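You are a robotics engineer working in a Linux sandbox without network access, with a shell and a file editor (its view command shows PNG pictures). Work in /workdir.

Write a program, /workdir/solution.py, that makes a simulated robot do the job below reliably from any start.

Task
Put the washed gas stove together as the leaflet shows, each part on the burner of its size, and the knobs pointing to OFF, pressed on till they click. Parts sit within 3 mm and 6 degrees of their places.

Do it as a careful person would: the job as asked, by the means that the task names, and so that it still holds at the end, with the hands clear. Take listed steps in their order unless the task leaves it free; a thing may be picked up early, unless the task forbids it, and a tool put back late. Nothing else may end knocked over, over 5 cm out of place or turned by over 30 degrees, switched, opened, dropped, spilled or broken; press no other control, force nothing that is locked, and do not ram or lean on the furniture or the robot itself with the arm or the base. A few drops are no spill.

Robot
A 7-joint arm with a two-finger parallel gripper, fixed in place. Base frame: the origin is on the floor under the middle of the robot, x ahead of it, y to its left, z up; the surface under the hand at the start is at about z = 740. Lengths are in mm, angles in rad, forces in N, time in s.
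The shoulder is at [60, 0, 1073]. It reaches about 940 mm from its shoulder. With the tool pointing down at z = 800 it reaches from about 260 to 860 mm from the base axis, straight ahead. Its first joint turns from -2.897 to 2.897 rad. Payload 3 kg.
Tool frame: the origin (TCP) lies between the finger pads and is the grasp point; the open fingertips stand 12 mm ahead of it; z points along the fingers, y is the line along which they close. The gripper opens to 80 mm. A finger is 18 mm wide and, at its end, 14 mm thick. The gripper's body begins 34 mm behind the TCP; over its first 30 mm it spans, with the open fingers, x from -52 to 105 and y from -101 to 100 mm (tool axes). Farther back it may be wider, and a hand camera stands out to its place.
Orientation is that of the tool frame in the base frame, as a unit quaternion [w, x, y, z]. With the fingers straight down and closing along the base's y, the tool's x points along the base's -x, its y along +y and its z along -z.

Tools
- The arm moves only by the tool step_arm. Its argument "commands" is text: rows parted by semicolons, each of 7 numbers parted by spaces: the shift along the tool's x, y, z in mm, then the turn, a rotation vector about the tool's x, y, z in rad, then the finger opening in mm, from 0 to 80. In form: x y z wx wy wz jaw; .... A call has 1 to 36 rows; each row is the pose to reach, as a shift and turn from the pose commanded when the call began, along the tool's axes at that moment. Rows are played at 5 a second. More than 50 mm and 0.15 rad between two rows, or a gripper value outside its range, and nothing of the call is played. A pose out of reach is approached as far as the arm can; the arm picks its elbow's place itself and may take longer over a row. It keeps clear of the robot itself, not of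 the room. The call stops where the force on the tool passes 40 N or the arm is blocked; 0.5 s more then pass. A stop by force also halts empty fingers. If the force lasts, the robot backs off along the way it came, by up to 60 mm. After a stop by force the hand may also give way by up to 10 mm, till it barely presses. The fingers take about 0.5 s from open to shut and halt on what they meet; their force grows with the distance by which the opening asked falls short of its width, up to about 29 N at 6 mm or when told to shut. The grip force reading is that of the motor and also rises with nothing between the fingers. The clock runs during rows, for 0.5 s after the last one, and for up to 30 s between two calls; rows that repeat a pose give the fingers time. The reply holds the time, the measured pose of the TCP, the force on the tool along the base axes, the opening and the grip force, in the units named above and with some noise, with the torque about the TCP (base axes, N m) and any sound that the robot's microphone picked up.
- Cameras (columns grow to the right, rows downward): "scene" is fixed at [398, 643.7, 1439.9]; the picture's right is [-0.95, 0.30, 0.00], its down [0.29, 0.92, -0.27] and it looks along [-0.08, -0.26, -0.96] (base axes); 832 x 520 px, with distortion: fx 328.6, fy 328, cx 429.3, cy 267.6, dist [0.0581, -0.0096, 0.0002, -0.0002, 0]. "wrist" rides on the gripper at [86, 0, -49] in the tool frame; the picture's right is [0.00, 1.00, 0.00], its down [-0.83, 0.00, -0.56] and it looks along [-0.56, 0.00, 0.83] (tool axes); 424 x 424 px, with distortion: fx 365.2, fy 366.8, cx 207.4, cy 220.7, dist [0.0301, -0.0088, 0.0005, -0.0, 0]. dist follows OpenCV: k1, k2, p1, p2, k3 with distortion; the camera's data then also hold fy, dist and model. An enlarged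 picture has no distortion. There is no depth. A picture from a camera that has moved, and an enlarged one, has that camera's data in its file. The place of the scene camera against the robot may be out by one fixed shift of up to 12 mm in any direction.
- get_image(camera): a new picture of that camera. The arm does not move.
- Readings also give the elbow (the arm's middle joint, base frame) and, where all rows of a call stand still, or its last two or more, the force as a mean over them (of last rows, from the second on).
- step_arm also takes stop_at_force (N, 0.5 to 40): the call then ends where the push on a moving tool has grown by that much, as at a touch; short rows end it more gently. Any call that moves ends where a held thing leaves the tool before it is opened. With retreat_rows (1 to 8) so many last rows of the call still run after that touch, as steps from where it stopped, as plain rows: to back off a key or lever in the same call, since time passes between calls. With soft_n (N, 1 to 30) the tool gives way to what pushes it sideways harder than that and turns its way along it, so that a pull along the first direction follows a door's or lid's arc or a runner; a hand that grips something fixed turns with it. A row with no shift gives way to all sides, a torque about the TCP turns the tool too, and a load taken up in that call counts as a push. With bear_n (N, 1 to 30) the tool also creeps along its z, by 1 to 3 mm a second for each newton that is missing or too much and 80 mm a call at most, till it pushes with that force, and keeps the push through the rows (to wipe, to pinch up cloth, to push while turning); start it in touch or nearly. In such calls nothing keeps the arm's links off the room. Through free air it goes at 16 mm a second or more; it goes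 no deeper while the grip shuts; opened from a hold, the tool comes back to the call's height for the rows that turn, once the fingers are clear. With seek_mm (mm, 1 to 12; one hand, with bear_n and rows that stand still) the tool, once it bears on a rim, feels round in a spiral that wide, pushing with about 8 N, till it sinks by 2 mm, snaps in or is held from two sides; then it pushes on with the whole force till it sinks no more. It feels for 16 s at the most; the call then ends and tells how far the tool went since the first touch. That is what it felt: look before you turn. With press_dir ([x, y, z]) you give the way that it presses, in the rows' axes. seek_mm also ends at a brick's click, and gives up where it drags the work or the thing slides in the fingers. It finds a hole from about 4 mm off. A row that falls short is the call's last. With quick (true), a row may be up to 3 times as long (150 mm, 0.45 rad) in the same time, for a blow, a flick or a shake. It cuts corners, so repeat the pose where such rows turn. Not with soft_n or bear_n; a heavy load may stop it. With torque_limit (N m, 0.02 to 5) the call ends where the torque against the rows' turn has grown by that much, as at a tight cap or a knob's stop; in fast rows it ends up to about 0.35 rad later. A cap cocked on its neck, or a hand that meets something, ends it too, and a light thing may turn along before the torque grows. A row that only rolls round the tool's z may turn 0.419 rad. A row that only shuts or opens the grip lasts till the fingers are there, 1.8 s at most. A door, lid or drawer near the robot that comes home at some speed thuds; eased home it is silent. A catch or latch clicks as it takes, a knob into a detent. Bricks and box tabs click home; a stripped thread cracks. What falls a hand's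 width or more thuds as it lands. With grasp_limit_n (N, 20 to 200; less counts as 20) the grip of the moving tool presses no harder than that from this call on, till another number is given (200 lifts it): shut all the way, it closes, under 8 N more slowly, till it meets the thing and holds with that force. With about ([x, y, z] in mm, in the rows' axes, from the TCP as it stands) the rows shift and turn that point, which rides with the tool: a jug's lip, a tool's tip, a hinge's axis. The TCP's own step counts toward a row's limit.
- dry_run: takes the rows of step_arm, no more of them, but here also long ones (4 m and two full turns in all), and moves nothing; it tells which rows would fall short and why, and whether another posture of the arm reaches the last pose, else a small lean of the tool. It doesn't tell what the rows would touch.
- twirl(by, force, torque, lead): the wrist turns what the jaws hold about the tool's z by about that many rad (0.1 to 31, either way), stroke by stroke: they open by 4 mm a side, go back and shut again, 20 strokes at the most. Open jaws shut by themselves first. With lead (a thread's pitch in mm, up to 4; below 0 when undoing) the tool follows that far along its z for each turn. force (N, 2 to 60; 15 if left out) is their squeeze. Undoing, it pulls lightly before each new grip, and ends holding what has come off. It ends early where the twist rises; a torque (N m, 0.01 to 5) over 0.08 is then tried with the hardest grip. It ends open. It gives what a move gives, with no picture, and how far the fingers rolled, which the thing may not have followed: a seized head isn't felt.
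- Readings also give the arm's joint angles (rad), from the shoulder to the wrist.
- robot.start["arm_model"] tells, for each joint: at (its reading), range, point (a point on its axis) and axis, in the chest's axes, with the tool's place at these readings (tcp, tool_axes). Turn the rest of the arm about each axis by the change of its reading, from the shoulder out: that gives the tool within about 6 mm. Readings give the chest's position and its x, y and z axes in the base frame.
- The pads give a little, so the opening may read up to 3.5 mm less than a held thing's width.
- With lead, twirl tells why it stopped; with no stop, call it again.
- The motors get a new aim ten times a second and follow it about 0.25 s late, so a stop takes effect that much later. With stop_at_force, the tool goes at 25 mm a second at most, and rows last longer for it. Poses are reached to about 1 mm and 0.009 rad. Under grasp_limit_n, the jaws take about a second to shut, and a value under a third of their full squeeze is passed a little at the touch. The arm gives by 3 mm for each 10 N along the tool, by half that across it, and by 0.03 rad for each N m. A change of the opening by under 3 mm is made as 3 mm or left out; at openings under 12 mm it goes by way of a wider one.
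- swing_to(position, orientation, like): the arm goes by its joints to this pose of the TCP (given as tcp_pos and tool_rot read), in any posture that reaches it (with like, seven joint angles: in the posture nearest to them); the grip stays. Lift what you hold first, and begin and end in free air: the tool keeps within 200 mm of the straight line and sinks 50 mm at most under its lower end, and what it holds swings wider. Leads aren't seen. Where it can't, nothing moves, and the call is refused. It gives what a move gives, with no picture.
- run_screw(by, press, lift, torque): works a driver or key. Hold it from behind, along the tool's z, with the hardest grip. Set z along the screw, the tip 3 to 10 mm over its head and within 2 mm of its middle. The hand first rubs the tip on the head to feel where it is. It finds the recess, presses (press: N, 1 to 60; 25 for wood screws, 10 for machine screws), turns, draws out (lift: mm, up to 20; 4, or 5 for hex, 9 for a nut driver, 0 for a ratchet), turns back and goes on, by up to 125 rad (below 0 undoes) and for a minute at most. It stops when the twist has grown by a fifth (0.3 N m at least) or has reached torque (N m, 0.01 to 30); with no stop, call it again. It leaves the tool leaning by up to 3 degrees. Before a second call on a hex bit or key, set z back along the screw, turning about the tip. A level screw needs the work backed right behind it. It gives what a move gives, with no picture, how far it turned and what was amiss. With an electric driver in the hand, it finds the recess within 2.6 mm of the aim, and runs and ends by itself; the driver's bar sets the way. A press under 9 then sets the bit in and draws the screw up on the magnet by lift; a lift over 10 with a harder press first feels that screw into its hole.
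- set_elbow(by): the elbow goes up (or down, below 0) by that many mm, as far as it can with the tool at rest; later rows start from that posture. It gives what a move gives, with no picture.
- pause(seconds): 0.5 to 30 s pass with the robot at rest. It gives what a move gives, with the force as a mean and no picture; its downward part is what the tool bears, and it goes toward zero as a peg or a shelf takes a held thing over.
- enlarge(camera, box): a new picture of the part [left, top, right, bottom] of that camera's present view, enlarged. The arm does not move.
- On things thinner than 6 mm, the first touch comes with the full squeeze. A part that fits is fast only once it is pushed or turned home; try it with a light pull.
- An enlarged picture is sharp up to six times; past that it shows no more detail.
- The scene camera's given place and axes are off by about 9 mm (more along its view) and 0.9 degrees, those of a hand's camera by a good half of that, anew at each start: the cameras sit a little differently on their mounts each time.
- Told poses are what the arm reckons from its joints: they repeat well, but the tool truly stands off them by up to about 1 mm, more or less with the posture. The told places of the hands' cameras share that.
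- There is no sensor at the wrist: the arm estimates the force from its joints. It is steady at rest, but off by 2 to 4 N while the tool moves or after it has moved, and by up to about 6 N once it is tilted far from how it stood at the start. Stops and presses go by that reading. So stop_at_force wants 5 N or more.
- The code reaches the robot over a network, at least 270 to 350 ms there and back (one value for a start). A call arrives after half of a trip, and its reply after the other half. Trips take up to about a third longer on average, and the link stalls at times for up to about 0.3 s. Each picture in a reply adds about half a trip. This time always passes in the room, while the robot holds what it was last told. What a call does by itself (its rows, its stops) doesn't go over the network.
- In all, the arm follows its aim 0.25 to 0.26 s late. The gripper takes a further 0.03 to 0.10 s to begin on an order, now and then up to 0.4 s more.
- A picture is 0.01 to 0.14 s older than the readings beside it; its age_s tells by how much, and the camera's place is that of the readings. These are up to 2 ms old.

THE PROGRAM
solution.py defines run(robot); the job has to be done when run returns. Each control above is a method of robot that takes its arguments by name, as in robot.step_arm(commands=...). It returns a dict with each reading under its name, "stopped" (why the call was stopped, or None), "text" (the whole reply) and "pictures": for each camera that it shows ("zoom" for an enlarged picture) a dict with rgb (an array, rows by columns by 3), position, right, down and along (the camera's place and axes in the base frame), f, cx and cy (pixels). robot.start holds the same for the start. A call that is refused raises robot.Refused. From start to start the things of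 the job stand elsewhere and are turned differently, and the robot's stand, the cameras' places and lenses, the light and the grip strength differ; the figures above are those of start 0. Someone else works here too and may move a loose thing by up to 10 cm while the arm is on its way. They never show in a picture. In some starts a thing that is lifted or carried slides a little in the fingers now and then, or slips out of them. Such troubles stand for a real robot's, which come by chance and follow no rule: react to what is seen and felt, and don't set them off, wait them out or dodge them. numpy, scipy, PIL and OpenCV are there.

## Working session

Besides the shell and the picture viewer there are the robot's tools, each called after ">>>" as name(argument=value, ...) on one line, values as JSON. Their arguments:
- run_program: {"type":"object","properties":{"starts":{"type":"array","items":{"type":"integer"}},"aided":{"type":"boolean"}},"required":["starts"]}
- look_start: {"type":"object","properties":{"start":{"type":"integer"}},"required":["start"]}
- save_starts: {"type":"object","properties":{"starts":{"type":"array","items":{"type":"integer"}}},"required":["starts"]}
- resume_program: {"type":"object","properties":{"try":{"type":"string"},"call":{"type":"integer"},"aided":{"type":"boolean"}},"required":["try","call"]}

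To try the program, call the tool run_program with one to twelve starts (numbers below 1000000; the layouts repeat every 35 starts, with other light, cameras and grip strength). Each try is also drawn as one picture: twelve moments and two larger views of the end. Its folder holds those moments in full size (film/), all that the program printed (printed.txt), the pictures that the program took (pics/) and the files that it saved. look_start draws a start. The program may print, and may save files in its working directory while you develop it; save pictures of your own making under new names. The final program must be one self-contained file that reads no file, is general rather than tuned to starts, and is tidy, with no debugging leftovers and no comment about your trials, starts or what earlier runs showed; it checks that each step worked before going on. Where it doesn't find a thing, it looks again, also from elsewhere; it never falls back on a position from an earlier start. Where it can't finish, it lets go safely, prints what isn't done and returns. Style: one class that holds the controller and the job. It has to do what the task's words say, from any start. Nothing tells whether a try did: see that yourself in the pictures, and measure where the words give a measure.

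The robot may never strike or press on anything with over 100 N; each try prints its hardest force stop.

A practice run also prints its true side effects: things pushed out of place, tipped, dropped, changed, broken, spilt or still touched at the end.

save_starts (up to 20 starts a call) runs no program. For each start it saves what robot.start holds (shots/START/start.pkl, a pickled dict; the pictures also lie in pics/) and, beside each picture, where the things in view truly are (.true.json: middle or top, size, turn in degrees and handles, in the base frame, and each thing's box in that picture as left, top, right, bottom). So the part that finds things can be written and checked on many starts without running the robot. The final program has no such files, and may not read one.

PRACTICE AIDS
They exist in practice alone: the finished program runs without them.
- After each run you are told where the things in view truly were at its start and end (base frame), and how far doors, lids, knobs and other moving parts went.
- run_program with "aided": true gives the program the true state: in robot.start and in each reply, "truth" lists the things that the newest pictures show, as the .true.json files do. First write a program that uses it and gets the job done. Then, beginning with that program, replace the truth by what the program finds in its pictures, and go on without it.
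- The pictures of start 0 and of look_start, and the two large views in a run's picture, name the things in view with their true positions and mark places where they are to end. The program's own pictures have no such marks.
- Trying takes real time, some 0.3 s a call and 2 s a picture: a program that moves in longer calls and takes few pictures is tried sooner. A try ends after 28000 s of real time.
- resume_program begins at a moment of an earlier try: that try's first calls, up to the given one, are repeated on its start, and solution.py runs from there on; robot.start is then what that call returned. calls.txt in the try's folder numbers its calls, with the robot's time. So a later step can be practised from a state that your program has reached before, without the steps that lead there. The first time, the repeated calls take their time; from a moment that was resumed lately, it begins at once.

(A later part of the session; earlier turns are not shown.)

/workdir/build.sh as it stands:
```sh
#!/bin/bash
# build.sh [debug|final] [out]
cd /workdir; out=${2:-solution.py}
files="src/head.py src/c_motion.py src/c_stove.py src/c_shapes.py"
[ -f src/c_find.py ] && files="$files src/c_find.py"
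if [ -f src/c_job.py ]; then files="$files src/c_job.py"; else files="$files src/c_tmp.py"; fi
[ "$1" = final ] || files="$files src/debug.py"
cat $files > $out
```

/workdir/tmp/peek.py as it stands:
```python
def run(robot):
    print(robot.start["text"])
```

View /workdir/tmp/a.png

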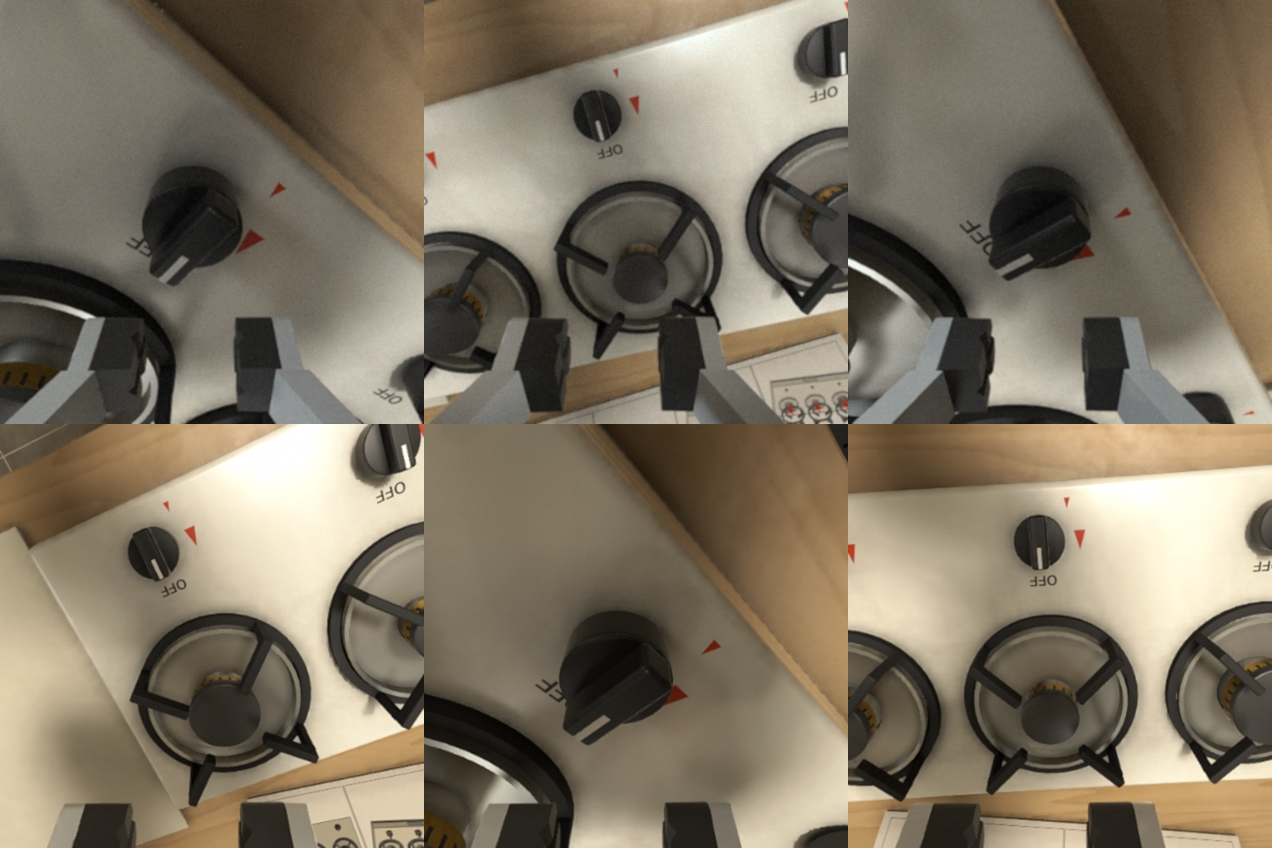

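```bash
cd /workdir && ./build.sh debug && python3 -c "import ast;ast.parse(open('solution.py').read())" && echo ok
```

```text
ok
```

>>> run_program(starts=[194], aided=true)

```text
start 194: the program ran to its end; ended at 1242 s after 465 calls; force stops 0; side effects: none; picture: runs/052_start194/film.png
truly, at the start (base frame, mm): gas stove middle [417.0, 389.0, 782.0], turned -45.0 degrees; large drip dish middle [839.0, 52.0, 754.0], turned -45.0 degrees; large burner crown middle [223.0, 760.0, 758.0], turned -45.0 degrees; large burner cap middle [706.0, 100.0, 755.0], turned 144.0 degrees; pan support middle [-21.0, 700.0, 775.0], turned -45.0 degrees; small drip dish middle [689.0, -84.0, 754.0], turned 134.0 degrees; small burner crown middle [12.0, 540.0, 754.0], turned -69.0 degrees; small burner cap middle [721.0, 226.0, 755.0], turned -45.0 degrees; pan support middle [155.0, 643.0, 775.0], turned -30.0 degrees; medium drip dish middle [573.0, 33.0, 754.0], turned 1.0 degrees; medium burner crown middle [93.0, 525.0, 758.0], turned -45.0 degrees; medium burner cap middle [658.0, 177.0, 755.0], turned -45.0 degrees; pan support middle [99.0, 820.0, 775.0], turned -15.0 degrees; stove knob middle [303.0, 723.0, 761.0], turned 47.0 degrees; stove knob middle [776.0, 281.0, 761.0], turned -158.0 degrees; stove knob middle [690.0, 372.0, 753.0], turned -128.0 degrees
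truly, at the end (base frame, mm): gas stove middle [417.0, 389.0, 782.0], turned -45.0 degrees; large drip dish middle [315.0, 528.0, 812.0], turned -164.0 degrees; large burner crown middle [316.0, 528.0, 826.0], turned -104.0 degrees; large burner cap middle [315.0, 528.0, 837.0], turned 96.0 degrees; pan support middle [316.0, 528.0, 833.0], turned -135.0 degrees; small drip dish middle [435.0, 408.0, 812.0], turned 52.0 degrees; small burner crown middle [436.0, 408.0, 826.0], turned -123.0 degrees; small burner cap middle [435.0, 408.0, 837.0], turned -90.0 degrees; pan support middle [555.0, 287.0, 833.0], turned -135.0 degrees; medium drip dish middle [555.0, 288.0, 812.0], turned 20.0 degrees; medium burner crown middle [556.0, 288.0, 826.0], turned -150.0 degrees; medium burner cap middle [556.0, 287.0, 837.0], turned -90.0 degrees; pan support middle [436.0, 408.0, 833.0], turned 45.0 degrees; stove knob middle [344.0, 315.0, 823.0], turned -45.0 degrees; stove knob middle [223.0, 436.0, 823.0], turned -45.0 degrees; stove knob middle [464.0, 195.0, 823.0], turned -45.0 degrees
 The stove is put together. moved large dish, FAIL large dish, lookfor medium dish x2, FAIL medium dish, aside x1
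calls 465 pics 176 sim 1241.5 cpu 182
```

```bash
cd /workdir && cp tmp/final_v4.py solution.py && cat > tmp/mc.py <<'EOF'
import sys,cv2,glob,numpy as np
run=sys.argv[1]; want=[int(a) for a in sys.argv[3:]]
calls=[int(l.split()[0]) for l in open(f'runs/{run}/calls.txt') if 'get_image' in l]
fs=sorted(glob.glob(f'runs/{run}/pics/*_wrist.png'))[1:]
assert len(fs)==len(calls)
ims=[]
for c,f in zip(calls,fs):
    if c in want:
        im=cv2.imread(f); cv2.putText(im,f'call {c}',(5,20),0,0.7,(0,255,255),2); ims.append(im)
while len(ims)%4: ims.append(np.zeros_like(ims[0]))
cv2.imwrite(sys.argv[2],np.vstack([np.hstack(ims[k:k+4]) for k in range(0,len(ims),4)]))
EOF
python3 tmp/mc.py 051_start194 tmp/a.png 100 102 104 108 110 114 130 154 156 162 170 177 && python3 tmp/mc.py 051_start194 tmp/b.png 485 497 499 501 503 505 507 509 513 515 520 522
```

```text
(no output)
```

View /workdir/tmp/a.png

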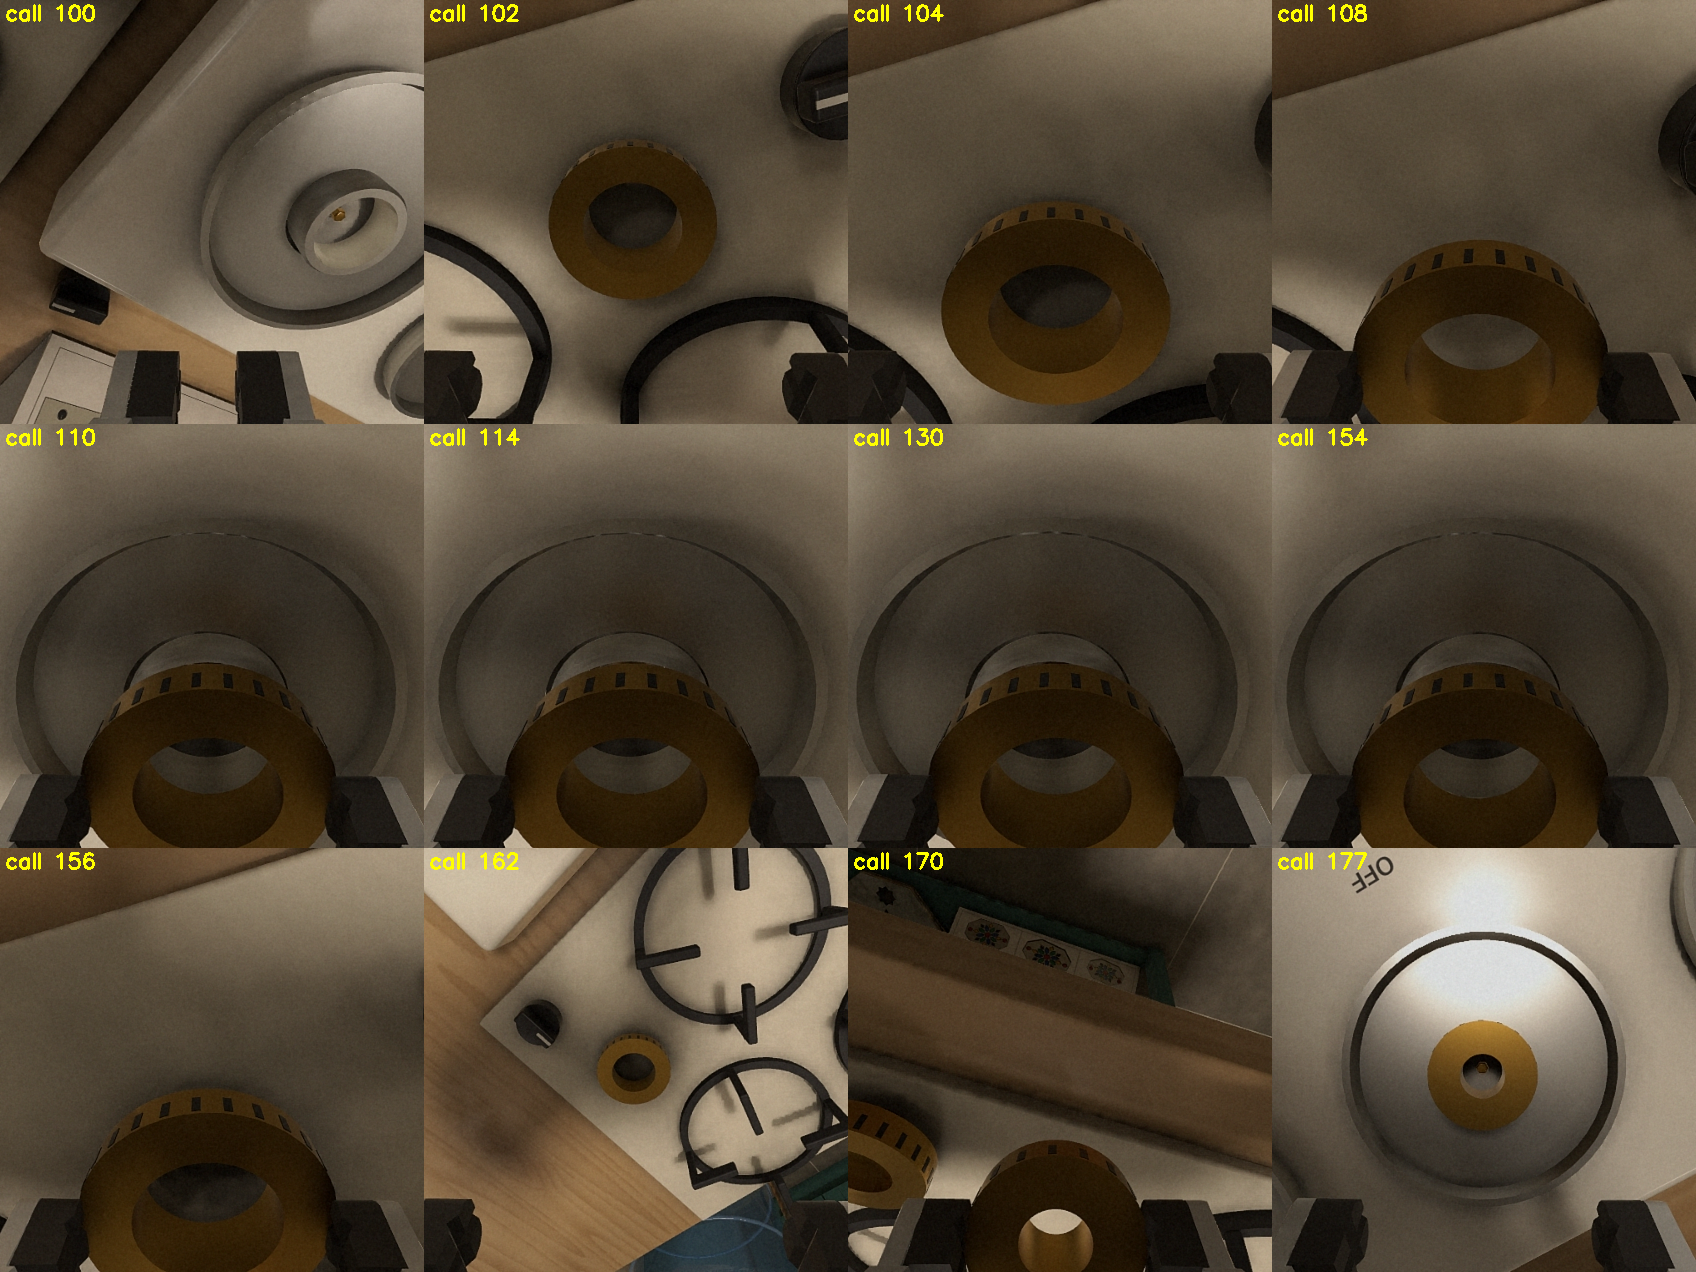

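View /workdir/tmp/b.png

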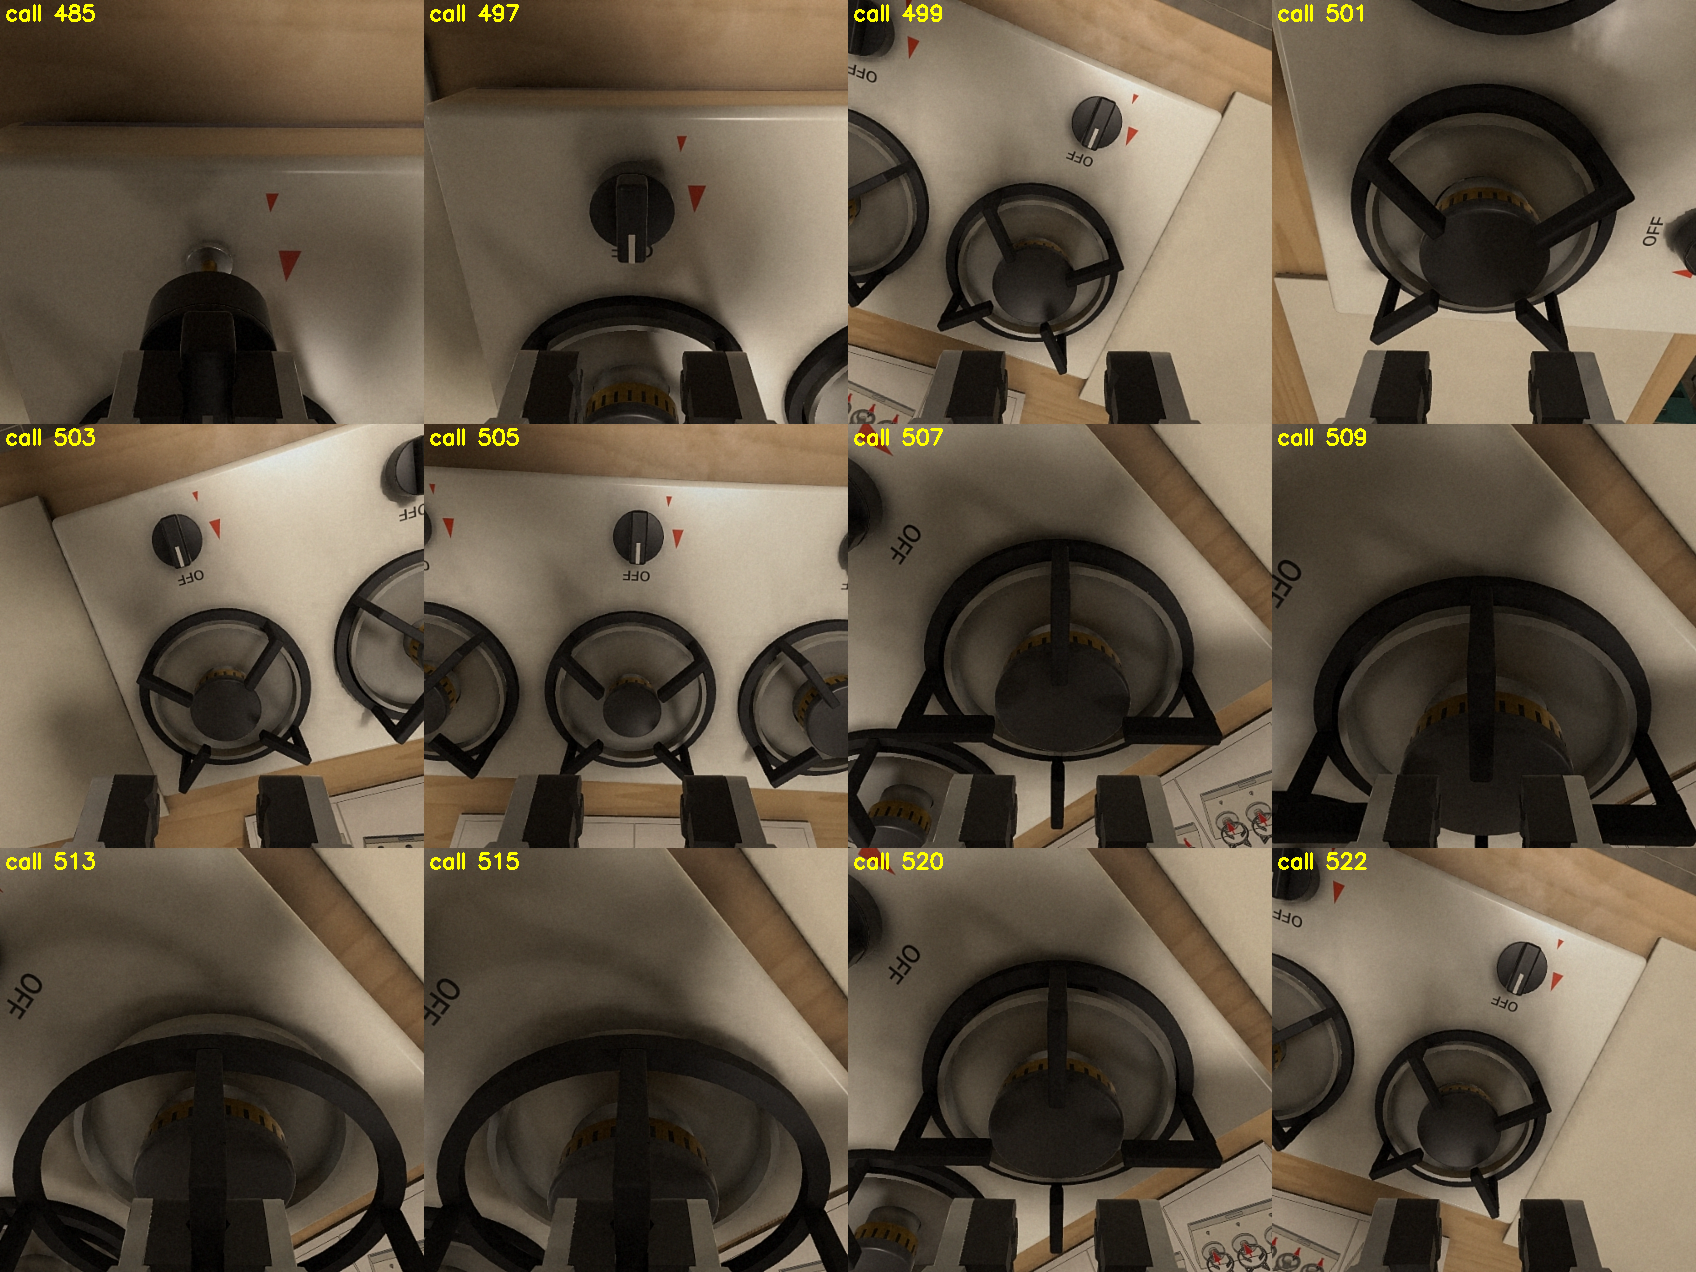

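```bash
cd /workdir && cp tmp/peek.py solution.py && python3 tmp/mc.py 051_start194 tmp/a.png 205 209 214 216 218 222 226 231 233 235 237 239 246 248 250 252 && python3 tmp/mc.py 051_start194 tmp/b.png 254 258 260 265 267 269 273 278 280 282 284 286
```

```text
(no output)
```

>>> resume_program(try="051_start194", call=116, aided=true)

```text
start 194: the program ran to its end; ended at 308 s after 0 calls; force stops 0; side effects: cook crown0 is still touched; picture: runs/053_start194/film.png
truly, at the start (base frame, mm): gas stove middle [417.0, 389.0, 782.0], turned -45.0 degrees; large drip dish middle [839.0, 52.0, 754.0], turned -45.0 degrees; large burner crown middle [223.0, 760.0, 758.0], turned -45.0 degrees; large burner cap middle [706.0, 100.0, 755.0], turned 144.0 degrees; pan support middle [-21.0, 700.0, 775.0], turned -45.0 degrees; small drip dish middle [689.0, -84.0, 754.0], turned 134.0 degrees; small burner crown middle [12.0, 540.0, 754.0], turned -69.0 degrees; small burner cap middle [721.0, 226.0, 755.0], turned -45.0 degrees; pan support middle [155.0, 643.0, 775.0], turned -30.0 degrees; medium drip dish middle [573.0, 33.0, 754.0], turned 1.0 degrees; medium burner crown middle [93.0, 525.0, 758.0], turned -45.0 degrees; medium burner cap middle [658.0, 177.0, 755.0], turned -45.0 degrees; pan support middle [99.0, 820.0, 775.0], turned -15.0 degrees; stove knob middle [303.0, 723.0, 761.0], turned 47.0 degrees; stove knob middle [776.0, 281.0, 761.0], turned -158.0 degrees; stove knob middle [690.0, 372.0, 753.0], turned -128.0 degrees
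truly, at the end (base frame, mm): gas stove middle [417.0, 389.0, 782.0], turned -45.0 degrees; large drip dish middle [316.0, 528.0, 812.0], turned -159.0 degrees; large burner crown middle [316.0, 528.0, 826.0], turned -102.0 degrees; large burner cap middle [706.0, 100.0, 755.0], turned 144.0 degrees; pan support middle [-21.0, 700.0, 775.0], turned -45.0 degrees; small drip dish middle [436.0, 408.0, 812.0], turned 51.0 degrees; small burner crown middle [12.0, 541.0, 754.0], turned -69.0 degrees; small burner cap middle [721.0, 226.0, 755.0], turned -45.0 degrees; pan support middle [155.0, 644.0, 775.0], turned -30.0 degrees; medium drip dish middle [556.0, 288.0, 812.0], turned -54.0 degrees; medium burner crown middle [93.0, 525.0, 758.0], turned -45.0 degrees; medium burner cap middle [658.0, 177.0, 755.0], turned -45.0 degrees; pan support middle [99.0, 820.0, 775.0], turned -15.0 degrees; stove knob middle [303.0, 724.0, 761.0], turned 47.0 degrees; stove knob middle [776.0, 281.0, 761.0], turned -158.0 degrees; stove knob middle [690.0, 372.0, 753.0], turned -128.0 degrees
t: 307.5
tcp_pos: [316.2, 528.0, 846.7]
tool_rot: [0.029, 0.962, -0.259, 0.079]
ft_force: [-4.6, 0.5, 1.6]
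moment: [-0.16, -0.18, 0.22]
width: 60.0
gripper_force: 43.2
joint angles: [1.108, 0.463, 0.04, 2.049, -0.293, 0.682, -1.241]
elbow: [153.0, 194.0, 1319.1]
joints allow a turn about the tool's z of: [4.014, -2.793]
chest position: [-0.1, -0.2, 1073.0]
chest axes: [[1.0, 0.0, 0.0001], [0.0, 1.0, 0.0], [-0.0001, 0.0, 1.0]]
stopped in row 3: the force on the tool changed by as much as was asked; the commanded pose now lies on the row's line, as far along as the tool got
```

View /workdir/tmp/a.png

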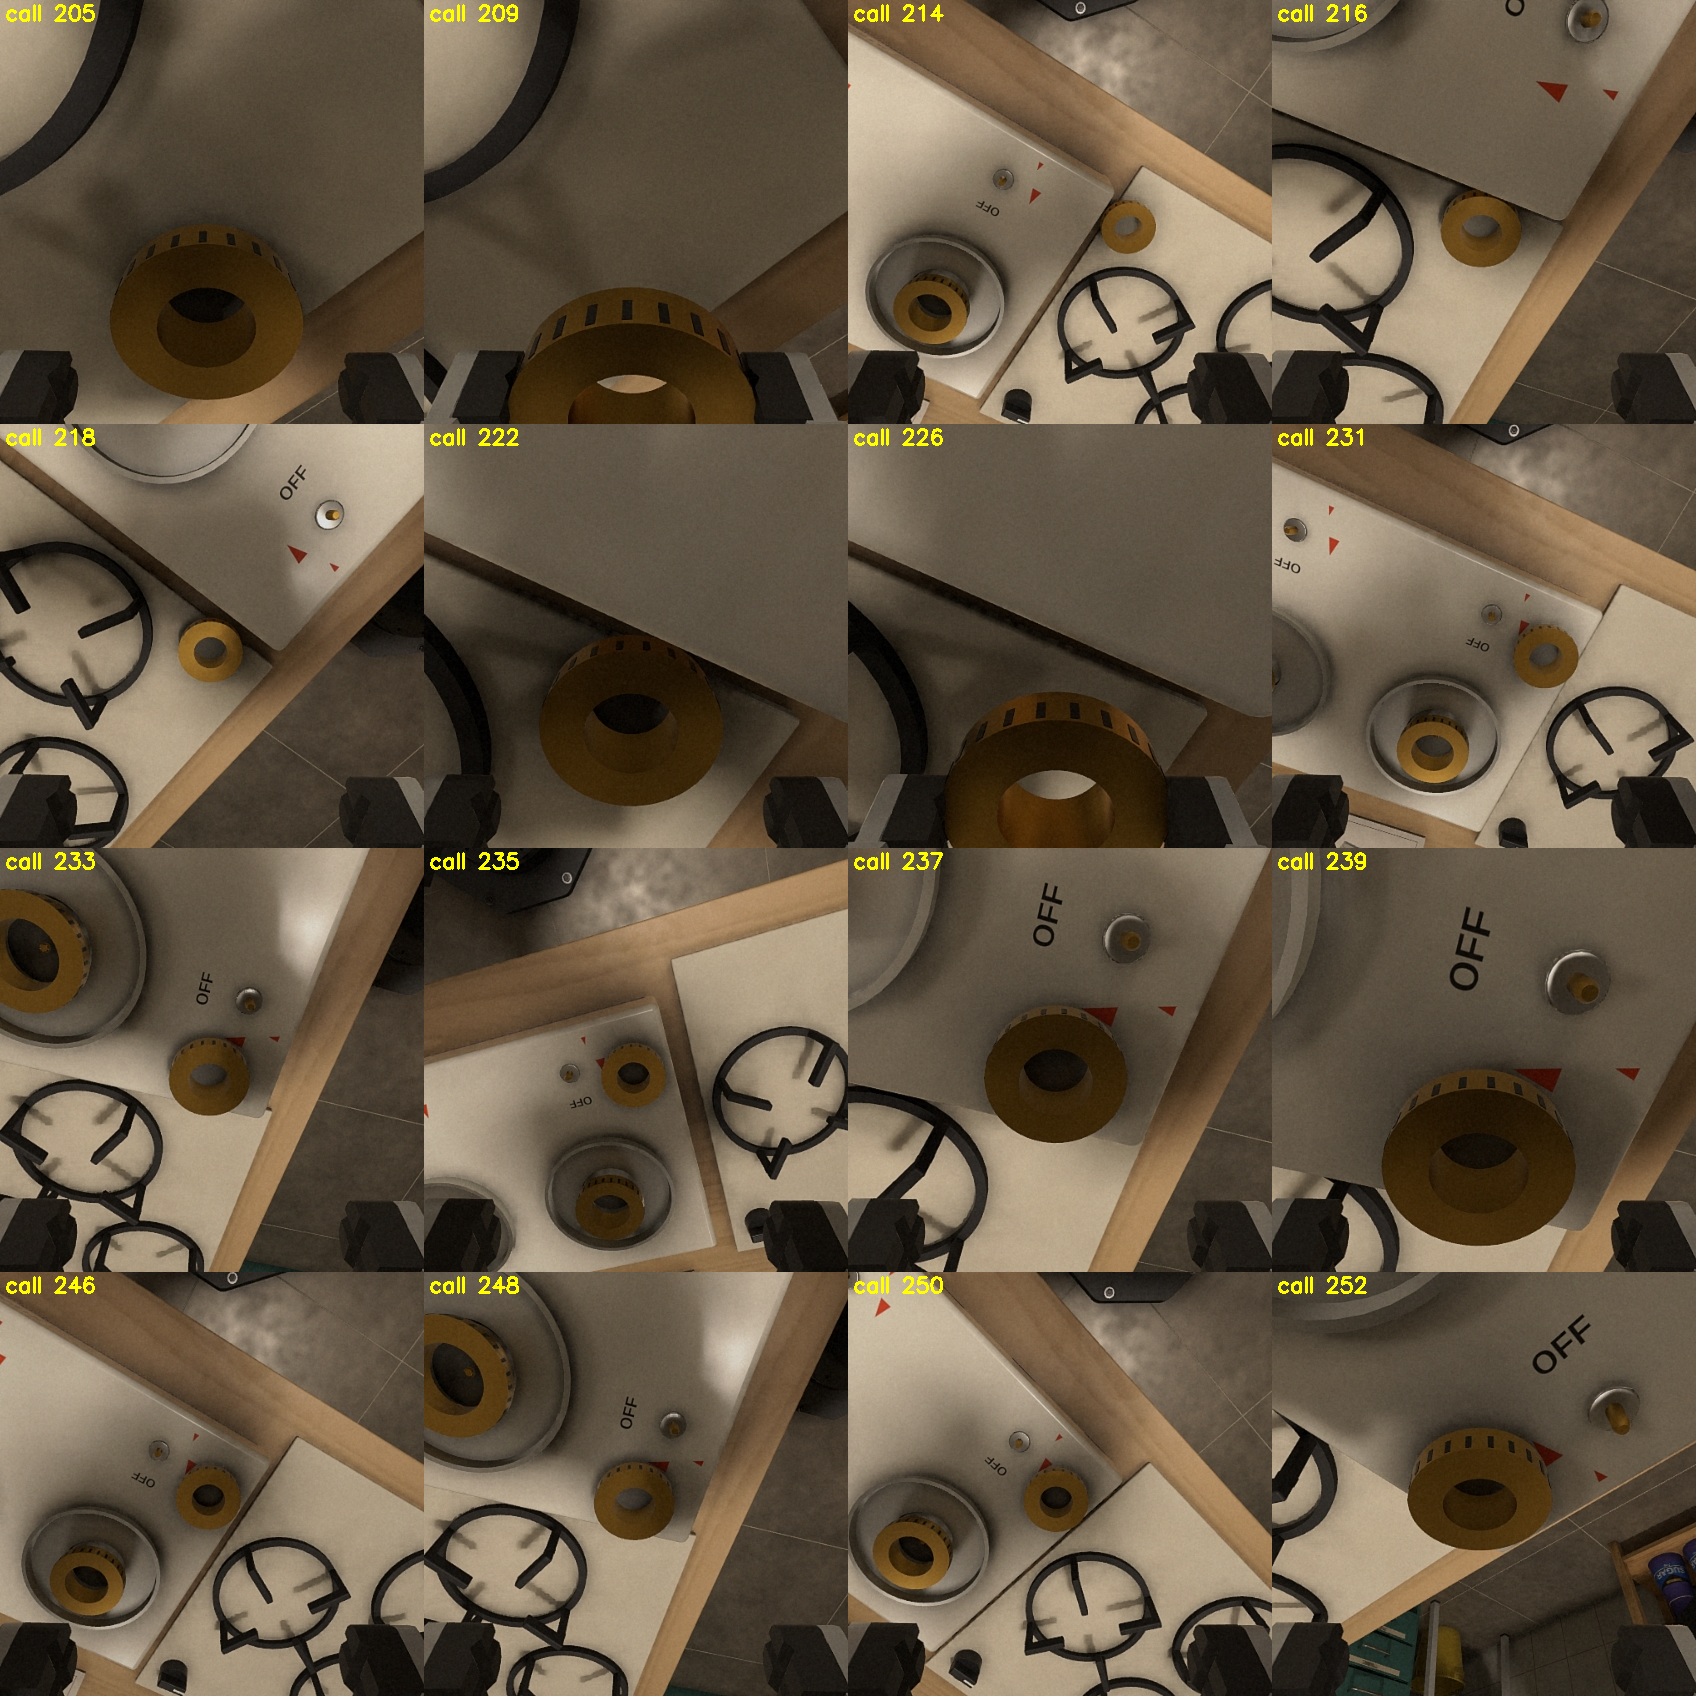

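>>> resume_program(try="051_start194", call=242, aided=true)

```text
start 194: the program ran to its end; ended at 618 s after 0 calls; force stops 2, the hardest at 79 N; side effects: none; picture: runs/054_start194/film.png
truly, at the start (base frame, mm): gas stove middle [417.0, 389.0, 782.0], turned -45.0 degrees; large drip dish middle [839.0, 52.0, 754.0], turned -45.0 degrees; large burner crown middle [223.0, 760.0, 758.0], turned -45.0 degrees; large burner cap middle [706.0, 100.0, 755.0], turned 144.0 degrees; pan support middle [-21.0, 700.0, 775.0], turned -45.0 degrees; small drip dish middle [689.0, -84.0, 754.0], turned 134.0 degrees; small burner crown middle [12.0, 540.0, 754.0], turned -69.0 degrees; small burner cap middle [721.0, 226.0, 755.0], turned -45.0 degrees; pan support middle [155.0, 643.0, 775.0], turned -30.0 degrees; medium drip dish middle [573.0, 33.0, 754.0], turned 1.0 degrees; medium burner crown middle [93.0, 525.0, 758.0], turned -45.0 degrees; medium burner cap middle [658.0, 177.0, 755.0], turned -45.0 degrees; pan support middle [99.0, 820.0, 775.0], turned -15.0 degrees; stove knob middle [303.0, 723.0, 761.0], turned 47.0 degrees; stove knob middle [776.0, 281.0, 761.0], turned -158.0 degrees; stove knob middle [690.0, 372.0, 753.0], turned -128.0 degrees
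truly, at the end (base frame, mm): gas stove middle [417.0, 389.0, 782.0], turned -45.0 degrees; large drip dish middle [316.0, 528.0, 812.0], turned -159.0 degrees; large burner crown middle [315.0, 527.0, 826.0], turned -102.0 degrees; large burner cap middle [706.0, 100.0, 755.0], turned 144.0 degrees; pan support middle [-21.0, 700.0, 775.0], turned -45.0 degrees; small drip dish middle [436.0, 408.0, 812.0], turned 51.0 degrees; small burner crown middle [436.0, 407.0, 826.0], turned -128.0 degrees; small burner cap middle [721.0, 226.0, 755.0], turned -45.0 degrees; pan support middle [155.0, 644.0, 775.0], turned -30.0 degrees; medium drip dish middle [556.0, 288.0, 812.0], turned -54.0 degrees; medium burner crown middle [556.0, 288.0, 826.0], turned -90.0 degrees; medium burner cap middle [658.0, 177.0, 755.0], turned -45.0 degrees; pan support middle [99.0, 820.0, 775.0], turned -15.0 degrees; stove knob middle [303.0, 724.0, 761.0], turned 47.0 degrees; stove knob middle [776.0, 281.0, 761.0], turned -158.0 degrees; stove knob middle [690.0, 372.0, 753.0], turned -128.0 degrees
t: 617.7
tcp_pos: [753.4, -13.3, 894.6]
tool_rot: [-0.063, -0.669, 0.739, -0.057]
ft_force: [0.7, -1.0, -1.5]
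moment: [-0.04, 0.14, 0.02]
width: 0.0
gripper_force: 33.5
joint angles: [0.229, 0.667, -0.258, 1.59, -0.012, 0.923, -1.442]
elbow: [316.0, 38.0, 1272.1]
joints allow a turn about the tool's z of: [4.014, -2.443]
chest position: [-0.0, -0.1, 1073.0]
chest axes: [[1.0, 0.0, 0.0], [0.0, 1.0, 0.0], [0.0, 0.0, 1.0]]
stops so far: 2, the hardest at 79 N
```

>>> resume_program(try="051_start194", call=157, aided=true)

```text
start 194: the program ran to its end; ended at 377 s after 0 calls; force stops 1, the hardest at 79 N; side effects: cook crown0 is still touched; picture: runs/055_start194/film.png
truly, at the start (base frame, mm): gas stove middle [417.0, 389.0, 782.0], turned -45.0 degrees; large drip dish middle [839.0, 52.0, 754.0], turned -45.0 degrees; large burner crown middle [223.0, 760.0, 758.0], turned -45.0 degrees; large burner cap middle [706.0, 100.0, 755.0], turned 144.0 degrees; pan support middle [-21.0, 700.0, 775.0], turned -45.0 degrees; small drip dish middle [689.0, -84.0, 754.0], turned 134.0 degrees; small burner crown middle [12.0, 540.0, 754.0], turned -69.0 degrees; small burner cap middle [721.0, 226.0, 755.0], turned -45.0 degrees; pan support middle [155.0, 643.0, 775.0], turned -30.0 degrees; medium drip dish middle [573.0, 33.0, 754.0], turned 1.0 degrees; medium burner crown middle [93.0, 525.0, 758.0], turned -45.0 degrees; medium burner cap middle [658.0, 177.0, 755.0], turned -45.0 degrees; pan support middle [99.0, 820.0, 775.0], turned -15.0 degrees; stove knob middle [303.0, 723.0, 761.0], turned 47.0 degrees; stove knob middle [776.0, 281.0, 761.0], turned -158.0 degrees; stove knob middle [690.0, 372.0, 753.0], turned -128.0 degrees
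truly, at the end (base frame, mm): gas stove middle [417.0, 389.0, 782.0], turned -45.0 degrees; large drip dish middle [316.0, 528.0, 812.0], turned -159.0 degrees; large burner crown middle [222.0, 762.0, 758.0], turned -43.0 degrees; large burner cap middle [706.0, 100.0, 755.0], turned 144.0 degrees; pan support middle [-21.0, 700.0, 775.0], turned -45.0 degrees; small drip dish middle [436.0, 408.0, 812.0], turned 51.0 degrees; small burner crown middle [12.0, 541.0, 754.0], turned -69.0 degrees; small burner cap middle [721.0, 226.0, 755.0], turned -45.0 degrees; pan support middle [155.0, 644.0, 775.0], turned -30.0 degrees; medium drip dish middle [556.0, 288.0, 812.0], turned -54.0 degrees; medium burner crown middle [93.0, 525.0, 758.0], turned -45.0 degrees; medium burner cap middle [658.0, 177.0, 755.0], turned -45.0 degrees; pan support middle [99.0, 820.0, 775.0], turned -15.0 degrees; stove knob middle [303.0, 724.0, 761.0], turned 47.0 degrees; stove knob middle [776.0, 281.0, 761.0], turned -158.0 degrees; stove knob middle [690.0, 372.0, 753.0], turned -128.0 degrees
t: 376.5
tcp_pos: [221.7, 761.6, 777.5]
tool_rot: [-0.017, 0.962, 0.256, 0.096]
ft_force: [-0.8, -2.5, 14.2]
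moment: [-0.3, -0.26, 0.16]
width: 60.2
gripper_force: 43.2
joint angles: [1.204, 1.108, 0.279, 1.148, -0.545, 0.848, -1.99]
elbow: [153.0, 305.0, 1143.1]
joints allow a turn about the tool's z of: [4.538, -1.745]
chest position: [-0.1, -0.5, 1073.0]
chest axes: [[1.0, 0.0, 0.0001], [0.0, 1.0, 0.0004], [-0.0001, -0.0004, 1.0]]
stops so far: 1, the hardest at 79 N
```

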